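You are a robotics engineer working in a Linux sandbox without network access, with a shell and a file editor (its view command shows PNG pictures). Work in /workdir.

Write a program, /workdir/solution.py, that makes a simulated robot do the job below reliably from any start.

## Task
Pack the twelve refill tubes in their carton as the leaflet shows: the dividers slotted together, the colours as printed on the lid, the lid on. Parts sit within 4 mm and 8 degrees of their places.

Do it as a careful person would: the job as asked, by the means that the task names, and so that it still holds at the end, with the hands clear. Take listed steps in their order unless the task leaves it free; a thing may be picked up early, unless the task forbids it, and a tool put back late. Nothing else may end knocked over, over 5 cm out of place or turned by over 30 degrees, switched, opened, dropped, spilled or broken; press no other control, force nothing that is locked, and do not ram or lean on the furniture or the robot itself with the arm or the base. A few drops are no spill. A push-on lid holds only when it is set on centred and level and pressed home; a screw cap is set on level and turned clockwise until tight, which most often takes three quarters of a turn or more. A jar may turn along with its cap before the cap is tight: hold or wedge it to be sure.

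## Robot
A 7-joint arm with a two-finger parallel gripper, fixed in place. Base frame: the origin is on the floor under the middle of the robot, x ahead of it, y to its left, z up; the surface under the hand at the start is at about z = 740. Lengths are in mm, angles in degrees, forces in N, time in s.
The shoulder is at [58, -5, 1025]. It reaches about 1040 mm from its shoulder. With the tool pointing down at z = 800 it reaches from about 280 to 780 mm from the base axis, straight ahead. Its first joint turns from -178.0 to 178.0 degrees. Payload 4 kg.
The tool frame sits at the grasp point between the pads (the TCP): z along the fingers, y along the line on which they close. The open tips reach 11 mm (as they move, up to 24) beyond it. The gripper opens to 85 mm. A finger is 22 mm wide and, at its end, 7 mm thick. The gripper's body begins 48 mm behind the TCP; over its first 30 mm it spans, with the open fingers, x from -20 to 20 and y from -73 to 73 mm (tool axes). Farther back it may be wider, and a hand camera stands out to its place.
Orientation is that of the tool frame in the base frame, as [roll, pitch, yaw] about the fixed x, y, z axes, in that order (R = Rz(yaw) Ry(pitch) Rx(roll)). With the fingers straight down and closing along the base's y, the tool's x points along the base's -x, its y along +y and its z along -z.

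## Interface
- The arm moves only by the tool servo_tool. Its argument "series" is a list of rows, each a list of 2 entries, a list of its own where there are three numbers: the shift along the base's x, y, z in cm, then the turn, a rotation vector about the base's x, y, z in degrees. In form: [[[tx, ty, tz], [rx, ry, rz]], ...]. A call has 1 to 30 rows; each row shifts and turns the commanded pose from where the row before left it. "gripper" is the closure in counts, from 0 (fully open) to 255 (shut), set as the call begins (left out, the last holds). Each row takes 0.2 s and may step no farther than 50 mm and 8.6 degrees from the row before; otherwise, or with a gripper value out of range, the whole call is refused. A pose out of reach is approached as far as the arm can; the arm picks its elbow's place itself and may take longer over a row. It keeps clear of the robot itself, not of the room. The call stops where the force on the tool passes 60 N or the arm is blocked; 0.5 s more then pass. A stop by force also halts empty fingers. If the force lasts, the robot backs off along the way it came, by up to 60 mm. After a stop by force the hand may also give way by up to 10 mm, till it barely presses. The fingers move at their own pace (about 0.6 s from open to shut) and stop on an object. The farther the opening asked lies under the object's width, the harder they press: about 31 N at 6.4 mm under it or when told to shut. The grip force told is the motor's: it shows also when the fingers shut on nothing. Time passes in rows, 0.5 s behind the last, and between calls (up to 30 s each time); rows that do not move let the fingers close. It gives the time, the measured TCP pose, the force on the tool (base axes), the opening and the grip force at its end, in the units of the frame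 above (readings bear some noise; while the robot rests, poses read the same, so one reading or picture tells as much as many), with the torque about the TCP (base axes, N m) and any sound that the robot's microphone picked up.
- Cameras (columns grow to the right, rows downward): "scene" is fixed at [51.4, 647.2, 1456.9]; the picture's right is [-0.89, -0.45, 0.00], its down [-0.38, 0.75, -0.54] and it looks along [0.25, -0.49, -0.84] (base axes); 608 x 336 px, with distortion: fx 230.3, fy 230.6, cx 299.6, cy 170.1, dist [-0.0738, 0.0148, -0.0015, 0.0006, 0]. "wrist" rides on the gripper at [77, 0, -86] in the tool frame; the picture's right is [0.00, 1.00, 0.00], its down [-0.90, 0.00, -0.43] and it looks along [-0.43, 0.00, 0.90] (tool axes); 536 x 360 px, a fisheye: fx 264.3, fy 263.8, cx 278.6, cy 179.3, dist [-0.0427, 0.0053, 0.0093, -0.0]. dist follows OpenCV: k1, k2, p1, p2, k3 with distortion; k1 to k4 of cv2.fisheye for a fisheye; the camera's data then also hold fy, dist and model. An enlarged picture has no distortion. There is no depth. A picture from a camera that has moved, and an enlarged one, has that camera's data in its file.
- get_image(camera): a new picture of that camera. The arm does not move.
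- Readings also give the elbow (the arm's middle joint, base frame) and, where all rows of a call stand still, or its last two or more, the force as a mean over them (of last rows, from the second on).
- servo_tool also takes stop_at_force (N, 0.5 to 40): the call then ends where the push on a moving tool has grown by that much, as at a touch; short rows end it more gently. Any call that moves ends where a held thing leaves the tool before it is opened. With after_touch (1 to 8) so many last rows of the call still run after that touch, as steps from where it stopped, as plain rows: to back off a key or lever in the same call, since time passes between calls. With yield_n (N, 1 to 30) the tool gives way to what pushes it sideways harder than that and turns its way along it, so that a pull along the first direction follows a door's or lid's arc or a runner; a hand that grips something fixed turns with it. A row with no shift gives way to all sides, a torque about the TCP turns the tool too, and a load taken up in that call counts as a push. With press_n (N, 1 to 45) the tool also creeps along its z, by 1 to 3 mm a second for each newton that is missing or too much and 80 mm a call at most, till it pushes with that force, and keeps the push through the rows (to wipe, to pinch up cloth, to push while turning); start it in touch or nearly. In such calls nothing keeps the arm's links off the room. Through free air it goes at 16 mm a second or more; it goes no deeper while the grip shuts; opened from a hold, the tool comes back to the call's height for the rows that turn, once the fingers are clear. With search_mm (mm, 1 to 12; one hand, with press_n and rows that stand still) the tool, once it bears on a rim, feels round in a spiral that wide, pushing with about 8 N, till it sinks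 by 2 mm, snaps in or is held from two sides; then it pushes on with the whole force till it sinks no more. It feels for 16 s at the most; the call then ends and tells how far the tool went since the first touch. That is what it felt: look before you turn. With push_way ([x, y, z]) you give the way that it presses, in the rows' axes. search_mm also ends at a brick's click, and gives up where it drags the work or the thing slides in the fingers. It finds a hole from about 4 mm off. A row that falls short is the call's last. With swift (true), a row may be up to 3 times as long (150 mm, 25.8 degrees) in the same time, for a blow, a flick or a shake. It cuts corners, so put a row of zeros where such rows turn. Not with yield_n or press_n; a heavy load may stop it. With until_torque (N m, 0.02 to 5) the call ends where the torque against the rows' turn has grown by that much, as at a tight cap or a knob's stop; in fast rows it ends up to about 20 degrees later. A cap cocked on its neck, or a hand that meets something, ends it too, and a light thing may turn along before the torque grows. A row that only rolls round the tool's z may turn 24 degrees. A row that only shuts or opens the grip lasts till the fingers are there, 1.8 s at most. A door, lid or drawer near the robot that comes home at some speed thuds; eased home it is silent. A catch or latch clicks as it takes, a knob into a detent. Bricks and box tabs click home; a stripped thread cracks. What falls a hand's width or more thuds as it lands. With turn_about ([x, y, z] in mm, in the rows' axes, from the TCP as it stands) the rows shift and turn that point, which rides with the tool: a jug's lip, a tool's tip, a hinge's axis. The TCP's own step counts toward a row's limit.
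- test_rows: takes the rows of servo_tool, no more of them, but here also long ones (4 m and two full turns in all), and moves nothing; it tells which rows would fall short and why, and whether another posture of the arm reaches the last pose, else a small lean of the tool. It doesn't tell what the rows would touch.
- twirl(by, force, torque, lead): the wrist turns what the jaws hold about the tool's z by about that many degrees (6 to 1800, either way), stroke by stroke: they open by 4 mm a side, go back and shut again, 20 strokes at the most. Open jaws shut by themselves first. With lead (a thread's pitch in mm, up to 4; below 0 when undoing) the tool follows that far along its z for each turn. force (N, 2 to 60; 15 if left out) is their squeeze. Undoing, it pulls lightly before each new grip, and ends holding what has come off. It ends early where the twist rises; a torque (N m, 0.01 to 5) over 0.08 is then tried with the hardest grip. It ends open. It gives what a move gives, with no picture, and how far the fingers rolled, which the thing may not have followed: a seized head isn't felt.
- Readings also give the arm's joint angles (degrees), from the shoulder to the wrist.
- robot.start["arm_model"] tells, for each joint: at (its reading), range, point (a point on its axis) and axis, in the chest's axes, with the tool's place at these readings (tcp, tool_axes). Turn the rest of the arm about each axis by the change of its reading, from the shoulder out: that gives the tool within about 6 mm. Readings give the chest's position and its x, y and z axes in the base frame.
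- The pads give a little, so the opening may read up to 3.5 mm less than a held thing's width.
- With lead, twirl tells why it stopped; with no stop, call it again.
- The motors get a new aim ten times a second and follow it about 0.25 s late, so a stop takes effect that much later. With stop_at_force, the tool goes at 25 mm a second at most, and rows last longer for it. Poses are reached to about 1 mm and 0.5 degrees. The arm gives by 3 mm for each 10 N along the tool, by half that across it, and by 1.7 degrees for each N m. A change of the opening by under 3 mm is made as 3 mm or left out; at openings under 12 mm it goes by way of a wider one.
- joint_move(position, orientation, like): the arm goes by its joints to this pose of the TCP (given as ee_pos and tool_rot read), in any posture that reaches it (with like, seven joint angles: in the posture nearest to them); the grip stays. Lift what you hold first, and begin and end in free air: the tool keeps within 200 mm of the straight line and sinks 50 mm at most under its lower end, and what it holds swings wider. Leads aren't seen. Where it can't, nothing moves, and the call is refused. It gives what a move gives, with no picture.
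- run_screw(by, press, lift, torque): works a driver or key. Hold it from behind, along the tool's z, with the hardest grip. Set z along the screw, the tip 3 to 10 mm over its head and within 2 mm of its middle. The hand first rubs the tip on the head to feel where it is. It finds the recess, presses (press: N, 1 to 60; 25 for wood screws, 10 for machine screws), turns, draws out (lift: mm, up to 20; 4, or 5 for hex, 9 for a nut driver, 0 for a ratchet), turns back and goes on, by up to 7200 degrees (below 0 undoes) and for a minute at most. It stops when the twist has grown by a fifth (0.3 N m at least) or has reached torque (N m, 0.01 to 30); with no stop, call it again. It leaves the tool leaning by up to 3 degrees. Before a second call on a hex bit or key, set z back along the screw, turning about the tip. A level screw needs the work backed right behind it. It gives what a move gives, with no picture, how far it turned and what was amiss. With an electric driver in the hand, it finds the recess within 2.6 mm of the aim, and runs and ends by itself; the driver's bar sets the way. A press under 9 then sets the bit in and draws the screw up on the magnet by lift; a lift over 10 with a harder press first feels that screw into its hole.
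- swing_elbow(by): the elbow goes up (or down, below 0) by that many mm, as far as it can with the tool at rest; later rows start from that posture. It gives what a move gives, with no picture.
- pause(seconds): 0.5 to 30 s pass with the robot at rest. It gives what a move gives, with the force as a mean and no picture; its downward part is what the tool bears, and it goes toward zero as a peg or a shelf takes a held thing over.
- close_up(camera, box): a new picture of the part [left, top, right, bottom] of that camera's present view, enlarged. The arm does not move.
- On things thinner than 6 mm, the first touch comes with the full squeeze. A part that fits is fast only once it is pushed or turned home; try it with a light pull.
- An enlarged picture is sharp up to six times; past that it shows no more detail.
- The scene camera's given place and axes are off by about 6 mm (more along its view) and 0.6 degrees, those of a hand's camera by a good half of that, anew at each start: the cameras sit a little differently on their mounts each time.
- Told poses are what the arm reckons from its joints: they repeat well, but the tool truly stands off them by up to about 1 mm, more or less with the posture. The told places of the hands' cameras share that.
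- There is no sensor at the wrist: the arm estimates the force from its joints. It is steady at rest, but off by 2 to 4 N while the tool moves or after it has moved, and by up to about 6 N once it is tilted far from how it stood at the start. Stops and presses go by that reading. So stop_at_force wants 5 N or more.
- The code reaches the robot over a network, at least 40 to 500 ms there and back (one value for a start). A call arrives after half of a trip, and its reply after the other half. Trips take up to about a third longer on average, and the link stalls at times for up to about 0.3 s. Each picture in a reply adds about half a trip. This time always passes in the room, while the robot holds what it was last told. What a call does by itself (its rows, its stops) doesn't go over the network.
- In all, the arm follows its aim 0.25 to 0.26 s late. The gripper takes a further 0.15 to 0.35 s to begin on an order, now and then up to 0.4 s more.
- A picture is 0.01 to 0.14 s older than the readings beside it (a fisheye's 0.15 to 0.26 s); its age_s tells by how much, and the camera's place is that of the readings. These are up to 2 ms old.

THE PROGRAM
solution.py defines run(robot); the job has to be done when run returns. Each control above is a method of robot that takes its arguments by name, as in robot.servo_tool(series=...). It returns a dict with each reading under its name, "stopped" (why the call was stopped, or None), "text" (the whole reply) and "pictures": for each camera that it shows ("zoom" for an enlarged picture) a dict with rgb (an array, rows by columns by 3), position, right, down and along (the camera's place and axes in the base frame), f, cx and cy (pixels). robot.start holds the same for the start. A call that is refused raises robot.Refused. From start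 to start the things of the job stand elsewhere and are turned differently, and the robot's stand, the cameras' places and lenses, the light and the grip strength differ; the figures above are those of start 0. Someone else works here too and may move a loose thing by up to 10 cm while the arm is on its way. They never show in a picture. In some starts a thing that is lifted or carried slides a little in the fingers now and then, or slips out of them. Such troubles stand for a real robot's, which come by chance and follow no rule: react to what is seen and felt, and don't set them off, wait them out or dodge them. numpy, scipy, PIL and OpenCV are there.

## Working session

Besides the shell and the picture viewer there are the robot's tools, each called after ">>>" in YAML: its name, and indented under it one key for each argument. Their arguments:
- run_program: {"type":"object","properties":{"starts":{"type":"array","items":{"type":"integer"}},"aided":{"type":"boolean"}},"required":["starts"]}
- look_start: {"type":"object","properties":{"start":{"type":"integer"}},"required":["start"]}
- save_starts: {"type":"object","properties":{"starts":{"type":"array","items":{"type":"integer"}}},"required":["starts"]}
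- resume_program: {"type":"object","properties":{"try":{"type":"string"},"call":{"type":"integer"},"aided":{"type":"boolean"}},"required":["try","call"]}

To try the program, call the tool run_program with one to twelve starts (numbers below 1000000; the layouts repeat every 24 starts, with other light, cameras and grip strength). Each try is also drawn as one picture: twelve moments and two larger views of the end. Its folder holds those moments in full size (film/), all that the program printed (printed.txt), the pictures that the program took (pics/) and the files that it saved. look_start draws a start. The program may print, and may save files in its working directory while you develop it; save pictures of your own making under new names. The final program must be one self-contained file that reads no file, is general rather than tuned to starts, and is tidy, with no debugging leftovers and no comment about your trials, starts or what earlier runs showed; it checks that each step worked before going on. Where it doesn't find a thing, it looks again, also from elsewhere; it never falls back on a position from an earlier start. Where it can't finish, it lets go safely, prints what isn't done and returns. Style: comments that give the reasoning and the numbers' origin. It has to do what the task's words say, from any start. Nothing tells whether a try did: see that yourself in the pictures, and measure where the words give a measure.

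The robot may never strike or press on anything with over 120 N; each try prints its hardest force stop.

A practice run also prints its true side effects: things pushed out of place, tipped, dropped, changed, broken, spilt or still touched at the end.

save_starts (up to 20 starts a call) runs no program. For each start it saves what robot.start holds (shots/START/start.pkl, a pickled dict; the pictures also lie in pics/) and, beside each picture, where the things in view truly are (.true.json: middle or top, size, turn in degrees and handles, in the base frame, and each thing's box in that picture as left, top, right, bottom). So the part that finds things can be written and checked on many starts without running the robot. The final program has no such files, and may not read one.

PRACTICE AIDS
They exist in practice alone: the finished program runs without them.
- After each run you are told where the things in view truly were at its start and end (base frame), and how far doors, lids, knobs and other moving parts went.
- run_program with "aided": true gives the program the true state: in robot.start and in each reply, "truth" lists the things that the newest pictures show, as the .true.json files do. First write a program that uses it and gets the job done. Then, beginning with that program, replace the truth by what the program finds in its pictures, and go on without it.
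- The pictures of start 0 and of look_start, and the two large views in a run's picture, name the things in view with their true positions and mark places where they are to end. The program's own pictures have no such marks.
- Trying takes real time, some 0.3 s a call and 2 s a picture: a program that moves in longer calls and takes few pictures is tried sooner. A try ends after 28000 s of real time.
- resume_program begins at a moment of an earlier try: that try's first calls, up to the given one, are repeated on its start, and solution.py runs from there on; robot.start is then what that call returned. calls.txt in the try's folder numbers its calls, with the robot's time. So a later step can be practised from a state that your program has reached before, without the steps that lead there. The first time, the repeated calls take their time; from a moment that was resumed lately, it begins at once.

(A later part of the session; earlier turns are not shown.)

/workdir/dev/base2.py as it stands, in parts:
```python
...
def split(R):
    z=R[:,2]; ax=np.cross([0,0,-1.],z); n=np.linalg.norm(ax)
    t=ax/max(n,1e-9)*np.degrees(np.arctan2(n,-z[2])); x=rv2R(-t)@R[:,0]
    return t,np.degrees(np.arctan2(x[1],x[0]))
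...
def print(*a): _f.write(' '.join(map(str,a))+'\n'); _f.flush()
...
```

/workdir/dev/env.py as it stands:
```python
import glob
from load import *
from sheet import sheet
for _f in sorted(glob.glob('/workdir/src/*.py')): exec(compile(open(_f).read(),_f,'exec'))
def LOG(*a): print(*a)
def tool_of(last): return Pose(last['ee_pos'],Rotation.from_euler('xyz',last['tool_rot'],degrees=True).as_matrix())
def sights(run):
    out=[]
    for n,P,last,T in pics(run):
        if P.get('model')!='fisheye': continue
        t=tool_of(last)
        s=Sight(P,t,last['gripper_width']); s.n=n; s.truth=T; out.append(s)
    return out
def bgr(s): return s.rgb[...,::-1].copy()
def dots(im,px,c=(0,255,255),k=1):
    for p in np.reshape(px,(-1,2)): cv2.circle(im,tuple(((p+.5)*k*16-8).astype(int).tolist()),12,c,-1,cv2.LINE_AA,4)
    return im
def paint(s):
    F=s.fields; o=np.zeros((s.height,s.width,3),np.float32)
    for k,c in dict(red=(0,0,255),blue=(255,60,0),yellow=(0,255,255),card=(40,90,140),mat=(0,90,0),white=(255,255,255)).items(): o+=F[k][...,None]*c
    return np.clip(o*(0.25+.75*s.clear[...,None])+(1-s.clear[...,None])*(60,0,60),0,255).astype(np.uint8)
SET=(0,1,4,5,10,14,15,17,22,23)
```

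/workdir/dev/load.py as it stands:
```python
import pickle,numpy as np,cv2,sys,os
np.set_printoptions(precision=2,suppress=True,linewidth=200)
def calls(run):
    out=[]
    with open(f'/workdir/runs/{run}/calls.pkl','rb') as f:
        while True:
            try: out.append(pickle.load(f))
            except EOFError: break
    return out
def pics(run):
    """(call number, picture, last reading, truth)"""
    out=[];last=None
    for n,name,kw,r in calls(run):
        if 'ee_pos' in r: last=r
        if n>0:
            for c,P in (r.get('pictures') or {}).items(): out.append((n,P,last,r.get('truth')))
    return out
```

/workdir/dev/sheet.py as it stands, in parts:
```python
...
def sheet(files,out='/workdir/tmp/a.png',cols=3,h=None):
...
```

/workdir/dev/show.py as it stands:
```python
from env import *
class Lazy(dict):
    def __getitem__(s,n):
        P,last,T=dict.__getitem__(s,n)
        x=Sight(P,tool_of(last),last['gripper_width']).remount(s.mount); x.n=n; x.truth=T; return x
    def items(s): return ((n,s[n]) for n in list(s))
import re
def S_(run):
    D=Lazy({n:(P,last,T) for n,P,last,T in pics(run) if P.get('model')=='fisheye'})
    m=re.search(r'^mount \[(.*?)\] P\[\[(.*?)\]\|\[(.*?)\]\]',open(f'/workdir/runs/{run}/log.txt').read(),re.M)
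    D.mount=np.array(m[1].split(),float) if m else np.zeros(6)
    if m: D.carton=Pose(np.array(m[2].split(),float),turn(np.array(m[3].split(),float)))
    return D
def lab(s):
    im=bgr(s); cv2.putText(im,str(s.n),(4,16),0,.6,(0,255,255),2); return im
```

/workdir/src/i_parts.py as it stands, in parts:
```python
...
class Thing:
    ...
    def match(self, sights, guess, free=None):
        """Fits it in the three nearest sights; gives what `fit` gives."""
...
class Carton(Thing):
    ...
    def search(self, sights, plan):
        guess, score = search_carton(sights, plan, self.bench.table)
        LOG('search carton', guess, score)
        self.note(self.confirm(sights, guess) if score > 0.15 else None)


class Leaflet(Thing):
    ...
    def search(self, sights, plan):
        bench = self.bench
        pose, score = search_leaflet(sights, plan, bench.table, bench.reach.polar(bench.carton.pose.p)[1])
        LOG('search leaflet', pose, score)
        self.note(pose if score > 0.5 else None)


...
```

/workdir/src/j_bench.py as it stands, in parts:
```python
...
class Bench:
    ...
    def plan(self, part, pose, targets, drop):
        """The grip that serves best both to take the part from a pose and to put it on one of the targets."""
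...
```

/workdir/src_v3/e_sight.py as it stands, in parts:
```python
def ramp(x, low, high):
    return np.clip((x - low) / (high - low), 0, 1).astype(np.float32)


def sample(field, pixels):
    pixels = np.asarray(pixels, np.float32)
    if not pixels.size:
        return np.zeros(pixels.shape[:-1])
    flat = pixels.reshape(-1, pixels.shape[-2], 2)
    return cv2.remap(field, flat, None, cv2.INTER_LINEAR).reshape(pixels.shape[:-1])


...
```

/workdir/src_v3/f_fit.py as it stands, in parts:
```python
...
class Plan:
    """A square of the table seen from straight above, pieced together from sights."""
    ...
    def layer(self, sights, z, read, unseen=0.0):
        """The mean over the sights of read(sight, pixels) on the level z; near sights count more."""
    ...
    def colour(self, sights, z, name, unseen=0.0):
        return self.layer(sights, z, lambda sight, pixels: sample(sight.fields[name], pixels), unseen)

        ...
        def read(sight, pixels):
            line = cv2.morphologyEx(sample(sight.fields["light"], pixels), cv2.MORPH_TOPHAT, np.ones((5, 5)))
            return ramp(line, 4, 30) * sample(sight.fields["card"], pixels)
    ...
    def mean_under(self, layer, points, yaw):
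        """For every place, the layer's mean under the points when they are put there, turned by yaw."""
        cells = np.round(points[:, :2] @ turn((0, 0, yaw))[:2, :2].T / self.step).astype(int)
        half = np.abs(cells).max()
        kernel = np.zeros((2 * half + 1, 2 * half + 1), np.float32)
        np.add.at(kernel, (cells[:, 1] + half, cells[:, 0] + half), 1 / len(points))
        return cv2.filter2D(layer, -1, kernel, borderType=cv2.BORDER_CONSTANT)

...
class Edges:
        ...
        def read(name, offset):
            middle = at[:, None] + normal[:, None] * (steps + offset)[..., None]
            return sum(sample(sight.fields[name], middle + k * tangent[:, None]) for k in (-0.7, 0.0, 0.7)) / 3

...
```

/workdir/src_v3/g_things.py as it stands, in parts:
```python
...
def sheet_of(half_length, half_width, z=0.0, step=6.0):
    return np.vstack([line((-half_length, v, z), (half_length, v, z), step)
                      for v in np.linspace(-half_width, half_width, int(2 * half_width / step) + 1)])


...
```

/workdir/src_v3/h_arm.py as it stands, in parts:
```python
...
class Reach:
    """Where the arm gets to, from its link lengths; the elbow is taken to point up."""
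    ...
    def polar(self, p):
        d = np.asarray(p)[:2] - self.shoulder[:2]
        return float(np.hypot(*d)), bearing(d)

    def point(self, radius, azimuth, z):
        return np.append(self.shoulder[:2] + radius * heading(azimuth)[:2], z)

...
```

View /workdir/tmp/a.png

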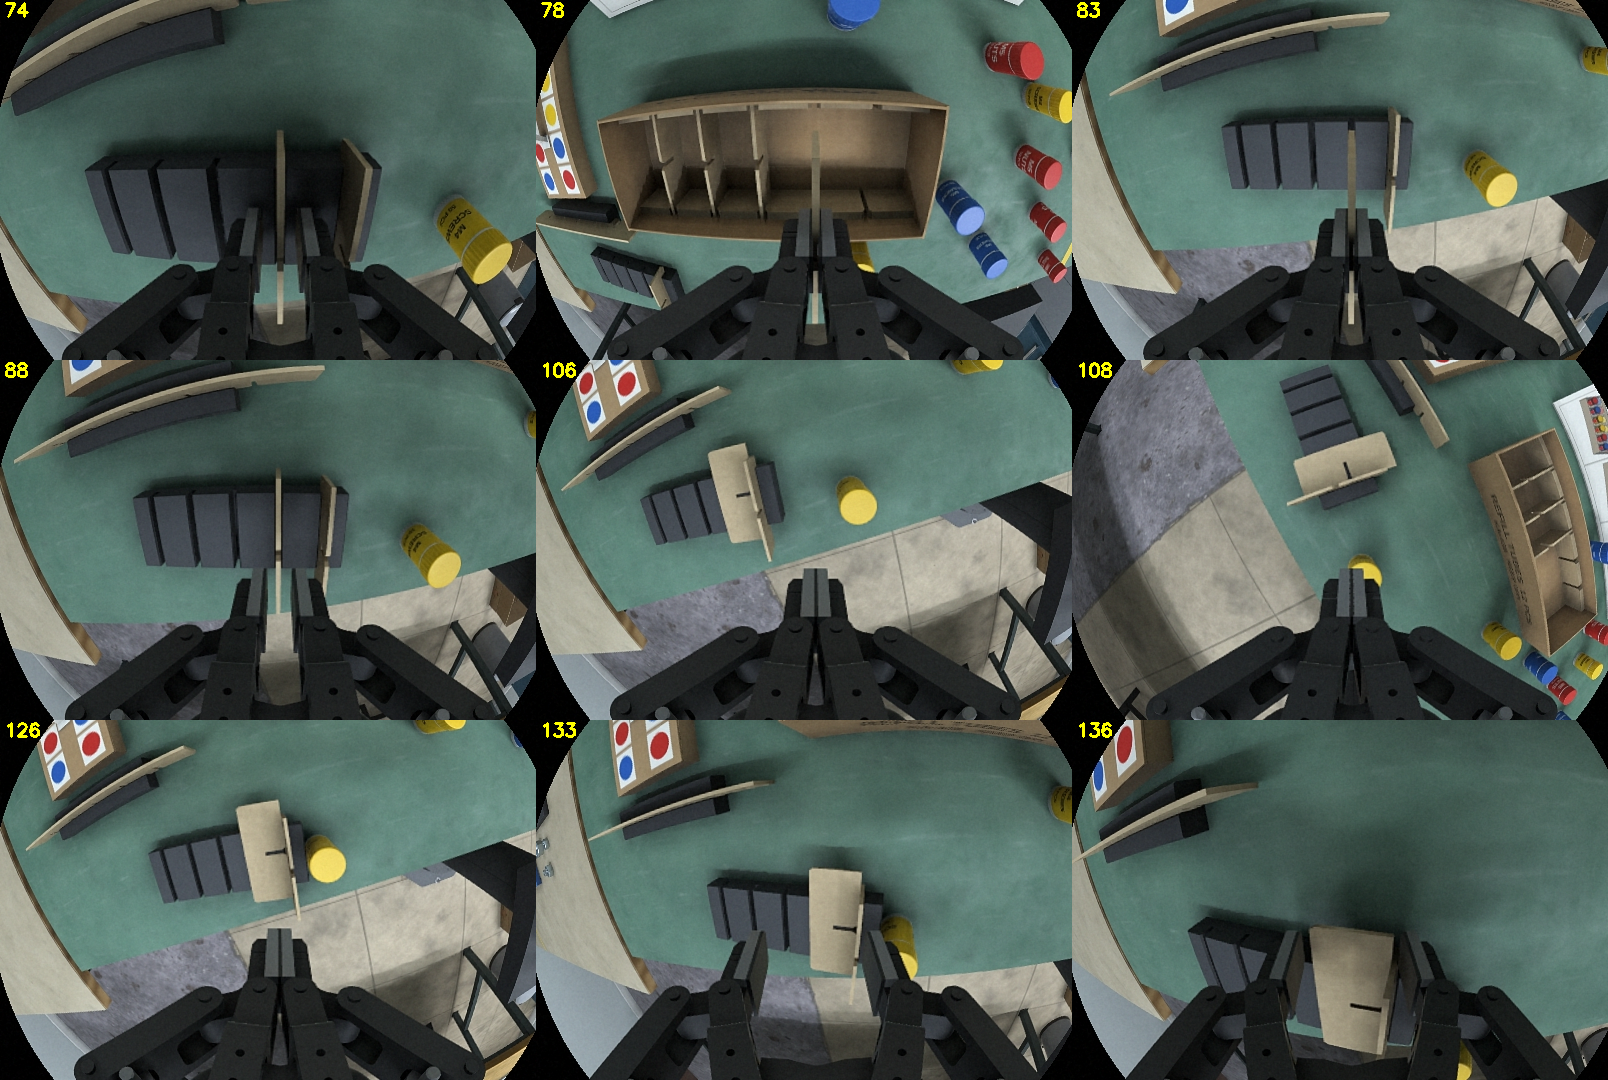

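```bash
cd /workdir; for r in $(ls runs); do [ -f runs/$r/log.txt ] && grep -q ORIGIN runs/$r/solution.py 2>/dev/null && continue; [ -f runs/$r/log.txt ] && echo "$r $(grep -c 'slipped out' runs/$r/log.txt) $(grep 'slipped out' runs/$r/log.txt | sed 's/PRINT Again: the //; s/ slipped out.*//' | tr '\n' ',') | $(grep -c 'missed its' runs/$r/log.txt) | $(grep PRINT runs/$r/log.txt | tail -1 | cut -c7-20)"; done | awk '$1>="018"' | cut -c1-150
```

```text
023_start0 1 blue tube, | 0 | Packed.
023_start17 0  | 0 | Packed.
023_start22 0  | 0 | Packed.
023_start5 1 blue tube, | 0 | Packed.
024_start10 0  | 0 | Packed.
024_start14 0  | 0 | Packed.
024_start15 0  | 0 | Packed.
024_start19 0  | 0 | Packed.
024_start2 0  | 0 | Packed.
024_start20 0  | 0 | Not packed: sh
024_start23 3 short divider,short divider,red tube, | 0 | Not packed: re
024_start3 1 blue tube, | 0 | Packed.
029_start1 0  | 0 | Packed.
029_start20 0  | 0 | Packed.
029_start23 0  | 0 | Packed.
029_start4 0  | 0 | Packed.
029_start6 0  | 0 | Packed.
029_start7 0  | 0 | Packed.
029_start8 0  | 0 | Not packed: re
029_start9 0  | 0 | Not packed: sh
034_start11 0  | 0 | Packed.
034_start12 2 short divider,yellow tube, | 0 | Packed.
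034_start13 0  | 0 | Packed.
034_start16 1 red tube, | 0 | Packed.
034_start18 0  | 0 | Packed.
034_start21 0  | 0 | Packed.
034_start8 2 short divider,blue tube, | 0 | Packed.
034_start9 0  | 0 | Packed.
037_start24 0  | 0 | Packed.
037_start26 0  | 0 | Packed.
037_start27 1 short divider, | 0 | Not packed: sh
037_start29 0  | 0 | Packed.
037_start31 1 short divider, | 0 | Not packed: sh
037_start34 0  | 0 | Packed.
037_start38 1 red tube, | 0 | Packed.
037_start47 1 short divider, | 1 | Not packed: sh
```

```bash
cd /workdir/dev; cat > tr.py <<'EOF'
# tr.py RUN name n1 n2: true poses of things of that name in the pictures between these calls
from load import *
run,name,a,b=sys.argv[1],sys.argv[2],int(sys.argv[3]),int(sys.argv[4])
for n,P,last,T in pics(run):
    if a<=n<=b:
        for t in T or []:
            if name in t['name'] if isinstance(t,dict) else False: print(n,{k:v for k,v in t.items() if k not in('box','name','size','handles')})
EOF
python3 - <<'EOF'
import sys; sys.path.insert(0,'/workdir/dev')
from load import *
for n,P,last,T in pics('037_start47'):
    if n==106: print(type(T), str(T)[:1500])
EOF
```

```text
<class 'list'> [{'name': 'tube carton', 'centre': [461.0, -511.0, 775.0], 'size': [267.0, 107.0, 70.0], 'yaw': 176.0, 'tilt': 0, 'foot_top_z': [740.0, 810.0]}, {'name': 'short divider', 'centre': [549.0, -516.0, 763.0], 'size': [100.0, 3.0, 40.0], 'yaw': -94.0, 'tilt': 0, 'foot_top_z': [743.0, 783.0]}, {'name': 'short divider', 'centre': [505.0, -513.0, 763.0], 'size': [100.0, 3.0, 40.0], 'yaw': -94.0, 'tilt': 0, 'foot_top_z': [743.0, 783.0]}, {'name': 'short divider', 'centre': [461.0, -510.0, 763.0], 'size': [100.0, 3.0, 40.0], 'yaw': -94.0, 'tilt': 0, 'foot_top_z': [743.0, 783.0]}, {'name': 'short divider', 'centre': [661.0, -333.0, 765.0], 'size':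 [100.0, 3.0, 40.0], 'yaw': -100.0, 'tilt': 90, 'foot_top_z': [764.0, 767.0]}, {'name': 'short divider', 'centre': [642.0, -314.0, 770.0], 'size': [100.0, 3.0, 40.0], 'yaw': -100.0, 'tilt': 3, 'foot_top_z': [750.0, 790.0]}, {'name': 'long divider', 'centre': [759.0, -442.0, 770.0], 'size': [259.0, 3.0, 40.0], 'yaw': 177.0, 'tilt': 0, 'foot_top_z': [750.0, 790.0]}, {'name': 'red refill tube', 'centre': [35.0, -308.0, 770.0], 'size': [32.0, 32.0, 60.0], 'yaw': 4.0, 'tilt': 0, 'foot_top_z': [740.0, 800.0]}, {'name': 'blue refill tube', 'centre': [44.0, -495.0, 770.0], 'size': [32.0, 32.0, 60.0], 'yaw': 26.0, 'tilt': 0, 'foot_top_z': [740.0, 800.0]}, {'name': 'yellow refill tube', 'centre': [384.0, -403.0, 770.0], 'size': [32.0, 32.0, 60.0], 'yaw': 143.0, 'tilt': 0, 'foot_top_z': [740.0, 800.0]}, {'name': 'yellow refill tube', 'centre': [174.0, -56
```

```bash
cd /workdir/dev; cat > tr.py <<'EOF'
# tr.py RUN name n1 n2: true poses of things of that name in the pictures between these calls, when they change
from load import *
run,name,a,b=sys.argv[1],sys.argv[2],int(sys.argv[3]),int(sys.argv[4])
old=set()
for n,P,last,T in pics(run):
    if a<=n<=b:
        now=['%s(%d,%d,%d y%d t%d z%d-%d)'%(('holder' if 'holder' in t['name'] else ''),*t['centre'],t['yaw'],t['tilt'],*t['foot_top_z']) for t in T or [] if name in t['name']]
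        new=[x for x in now if x not in old]; old|=set(now)
        if new: print(n,*new)
EOF
python3 tr.py 037_start47 'short div' 66 150; echo; python3 tr.py 037_start31 'short div' 60 330; echo;  python3 tr.py 037_start27 'short div' 64 130; grep -A3 '#69 \|#70 \|#71 ' ../runs/037_start47/log.txt | cut -c1-150 | head -12
```

```text
68 (549,-516,763 y-94 t0 z743-783) (505,-513,763 y-94 t0 z743-783) (461,-510,763 y-94 t0 z743-783) (674,-323,770 y-100 t0 z750-790) (643,-314,770 y-100 t0 z750-790)
78 (417,-501,861 y-94 t0 z841-882)
83 (674,-323,862 y-100 t0 z842-882)
88 (674,-324,770 y-100 t0 z750-790)
100 (661,-333,765 y-100 t90 z764-767) (642,-314,770 y-100 t3 z750-790)
120 (600,-311,765 y-101 t90 z764-767) (582,-293,770 y-101 t4 z750-790)
136 (601,-311,765 y-100 t90 z764-767) (582,-293,770 y-100 t0 z750-790)
141 (658,-328,765 y-116 t90 z764-767) (604,-296,770 y-101 t0 z750-790)

60 (384,424,763 y34 t0 z743-783) (360,461,763 y-146 t0 z743-783) (63,527,770 y30 t0 z750-790) (80,500,770 y30 t0 z750-790) (96,472,770 y30 t0 z750-790)
70 (73,518,780 y34 t35 z758-802) (80,499,770 y30 t0 z750-790) (96,471,770 y30 t0 z750-790)
90 (73,515,773 y30 t57 z761-785) (80,498,770 y30 t4 z750-790) (335,497,862 y34 t0 z842-883)
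93 (384,425,763 y34 t0 z743-783) (335,497,763 y34 t0 z743-783)
96 (385,425,763 y34 t0 z743-783)
106 (138,527,773 y43 t58 z761-785) (149,512,770 y43 t4 z750-790)
123 (132,534,775 y43 t47 z761-790) (142,520,770 y43 t3 z750-790)
128 (126,538,772 y43 t64 z762-782) (140,523,778 y43 t11 z757-799)
144 (118,548,771 y44 t65 z762-781) (132,533,777 y44 t13 z757-798)
148 (122,543,772 y42 t65 z762-781) (135,528,777 y42 t13 z757-798)
164 (111,555,771 y43 t65 z762-781) (124,540,777 y43 t13 z757-797)
167 (114,550,772 y42 t65 z762-781) (127,536,778 y42 t12 z758-798)
186 (110,553,773 y42 t59 z761-784) (123,539,774 y42 t6 z754-795)
203 (103,560,775 y42 t48 z761-790) (116,548,770 y42 t2 z750-790)
207 (104,559,773 y42 t57 z761-785) (117,546,770 y42 t4 z750-790)
223 (93,572,773 y43 t58 z761-785) (106,559,770 y43 t5 z750-790)
226 (98,566,773 y41 t57 z761-785) (111,553,770 y41 t4 z750-790)
244 (91,574,773 y39 t57 z761-785) (103,561,770 y39 t4 z750-790)
264 (87,577,773 y39 t57 z761-785) (100,564,770 y39 t4 z750-790)
284 (81,585,773 y39 t57 z761-786) (94,572,770 y39 t4 z750-790)
300 (72,596,774 y39 t59 z760-788) (85,584,770 y39 t5 z750-790)
303 (76,589,774 y39 t58 z761-788) (90,577,770 y39 t4 z750-790)
319 (70,595,777 y40 t46 z760-794) (84,583,770 y40 t4 z750-790)

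65 (211,324,763 y153 t0 z743-783) (231,363,763 y153 t0 z743-783) (251,402,763 y153 t0 z743-783) (23,547,770 y55 t0 z750-790) (50,529,770 y55 t0 z750-790)
79 (153,514,760 y103 t0 z740-780)
127 (271,441,863 y153 t0 z842-883)
130 (271,442,763 y153 t0 z743-783)
  #69 servo 1 grip=203 t144 460.8 -504.0 855.8 | -179 -16 -93 F 0 0 -1 w 16.8 g0 q -32 48 25 73 -10 49 -38 
  #70 servo 10  t146 669.5 -327.2 862.3 | 179 0 -99 F -2 0 0 w 16.8 g0 q -23 64 21 32 -19 85 -64 
  #71 get_image wrist
  fit yellow tube [-6.78  8.29  0.  ] [0. 0. 0.] [19 17 14] [19 17 14] True
  fit short divider [-0.33 -4.27  0.  ] [ 0.    0.   -1.03] [14 14  5  0] [14 14  5  5] True
  #72 servo 2  t148 673.4 -329.7 862.7 | 179 0 -100 F -1 0 0 w 16.8 g0 q -23 65 21 29 -19 86 -66 
```

```bash
cd /workdir/dev; cat > slips.py <<'EOF'
from load import *
import re
for run in sorted(os.listdir('/workdir/runs')):
    f=f'/workdir/runs/{run}/log.txt'
    if not os.path.exists(f) or run<'010': continue
    L=open(f).read().split('\n')
    for i,l in enumerate(L):
        if 'slipped out' in l:
            S=[x for x in L[:i] if re.match(r'  #\d+ s',x)]
            g=max(j for j,x in enumerate(S) if 'grip=255' in x) if any('grip=255' in x for x in S) else 0
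            def P(x): m=re.search(r' t(\d+) (\S+) (\S+) (\S+)',x); return np.array(m.groups(),float)
            a=P(S[g]); e=[x for x in S[g:] if 'held thing left' in x]; b=P(e[0] if e else S[-1]); n=int(re.match(r'  #(\d+)',S[-1])[1])
            tr=''
            if 'divider' in l:
                try:
                    for m,_,_,T in pics(run):
                        odd=[t for t in T or [] if 'divider' in t['name'] and 'holder' not in t['name'] and not (t['tilt']<6 and t['centre'][2] in (763,770))]
                        if m>n and odd: tr=[(t['centre'],t['tilt']) for t in odd]; break
                except Exception as x: tr=x
            print(run,n,l[17:30],'dt',b[0]-a[0],'dxy',round(np.hypot(*(b-a)[1:3])),'dz',round(b[3]-a[3]),tr)
EOF
python3 slips.py | cut -c1-160
```

```text
014_start0 151 yellow tube s dt 3.0 dxy 1 dz 88 
014_start0 255 blue tube sli dt 5.0 dxy 241 dz 88 
014_start5 134 red tube slip dt 4.0 dxy 117 dz 191 
016_start23 99 short divider dt 5.0 dxy 304 dz 92 [([439.0, -473.0, 803.0], 97)]
016_start23 454 blue tube sli dt 1.0 dxy 0 dz 80 
017_start23 310 blue tube sli dt 2.0 dxy 0 dz 47 
017_start5 93 short divider dt 4.0 dxy 125 dz 92 [([418.0, 365.0, 741.0], 90)]
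017_start5 155 short divider dt 6.0 dxy 2 dz 102 [([412.0, 350.0, 741.0], 90)]
017_start5 215 short divider dt 3.0 dxy 0 dz 103 [([408.0, 333.0, 741.0], 90)]
023_start0 142 blue tube sli dt 3.0 dxy 1 dz 103 
023_start5 294 blue tube sli dt 6.0 dxy 244 dz 103 
024_start23 44 short divider dt 1.0 dxy 0 dz 53 [([506.0, -513.0, 863.0], 0)]
024_start23 58 short divider dt 2.0 dxy 0 dz 83 [([506.0, -513.0, 863.0], 0)]
024_start23 321 red tube slip dt 5.0 dxy 174 dz 102 
024_start3 190 blue tube sli dt 3.0 dxy 0 dz 102 
034_start12 76 short divider dt 2.0 dxy 1 dz 76 [([410.0, 443.0, 862.0], 0)]
034_start12 180 yellow tube s dt 6.0 dxy 326 dz 102 
034_start16 190 red tube slip dt 3.0 dxy 1 dz 102 
034_start8 28 short divider dt 1.0 dxy 1 dz 57 [([468.0, 429.0, 862.0], 0)]
034_start8 227 blue tube sli dt 7.0 dxy 422 dz 103 
036_start8 53 blue tube sli dt 15.0 dxy 392 dz 86 
036_start8 183 blue tube sli dt 2.0 dxy 0 dz 99 
037_start27 77 short divider dt 5.0 dxy 177 dz 92 [([153.0, 514.0, 760.0], 0)]
037_start31 68 short divider dt 2.0 dxy 1 dz 92 [([73.0, 518.0, 780.0], 35)]
037_start38 199 red tube slip dt 5.0 dxy 76 dz 102 
037_start47 98 short divider dt 2.0 dxy 0 dz 91 [([661.0, -333.0, 765.0], 90)]
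```

```bash
cd /workdir/dev; cat sheet.py; cat > t42.py <<'EOF'
from show import *
ims=[]
for run in ('037_start47','037_start31','037_start27','037_start29','037_start38','034_start13','034_start16','034_start18'):
    D=S_(run); C=calls(run); reach=Reach(C[0][3])
    ns=[n for n in D if n<30][:10]; S=[D[n] for n in ns]
    az=reach.polar(D.carton.p)[1]; plan=Plan(reach.point(600,az,0),600,2.5)
    col=plan.colour(S,D.carton.p[2],'mat'); mat=plan.mean_under(col,sheet_of(30,30),0)
    dark=plan.layer(S,D.carton.p[2]+20,lambda s,p:ramp(sample(s.fields['light'],p),75,55))
    im=np.dstack([dark*255,col*160,(mat>0.8)*120]).astype(np.uint8)
    h=cv2.convexHull(np.argwhere(mat>0.8)[:,::-1].astype(np.int32)); cv2.polylines(im,[h],True,(255,255,255))
    ims.append(im[::-1].copy())
sheet(ims,cols=4)
EOF
python3 t42.py
```

```text
import sys,cv2,numpy as np
def sheet(files,out='/workdir/tmp/a.png',cols=3,h=None):
    ims=[cv2.imread(f) if isinstance(f,str) else f for f in files]
    if h: ims=[cv2.resize(i,(i.shape[1]*h//i.shape[0],h),interpolation=cv2.INTER_AREA) for i in ims]
    H=max(i.shape[0] for i in ims);W=max(i.shape[1] for i in ims)
    o=np.zeros((H*((len(ims)+cols-1)//cols),W*cols,3),np.uint8)
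    for j,i in enumerate(ims):
        y,x=(j//cols)*H,(j%cols)*W; o[y:y+i.shape[0],x:x+i.shape[1]]=i
        if isinstance(files[j],str): cv2.putText(o,files[j].split('/')[-1][:-4],(x+4,y+14),0,0.5,(0,255,255),1)
    cv2.imwrite(out,o)
if __name__=='__main__':
    sheet(sys.argv[2:],cols=int(sys.argv[1]))
```

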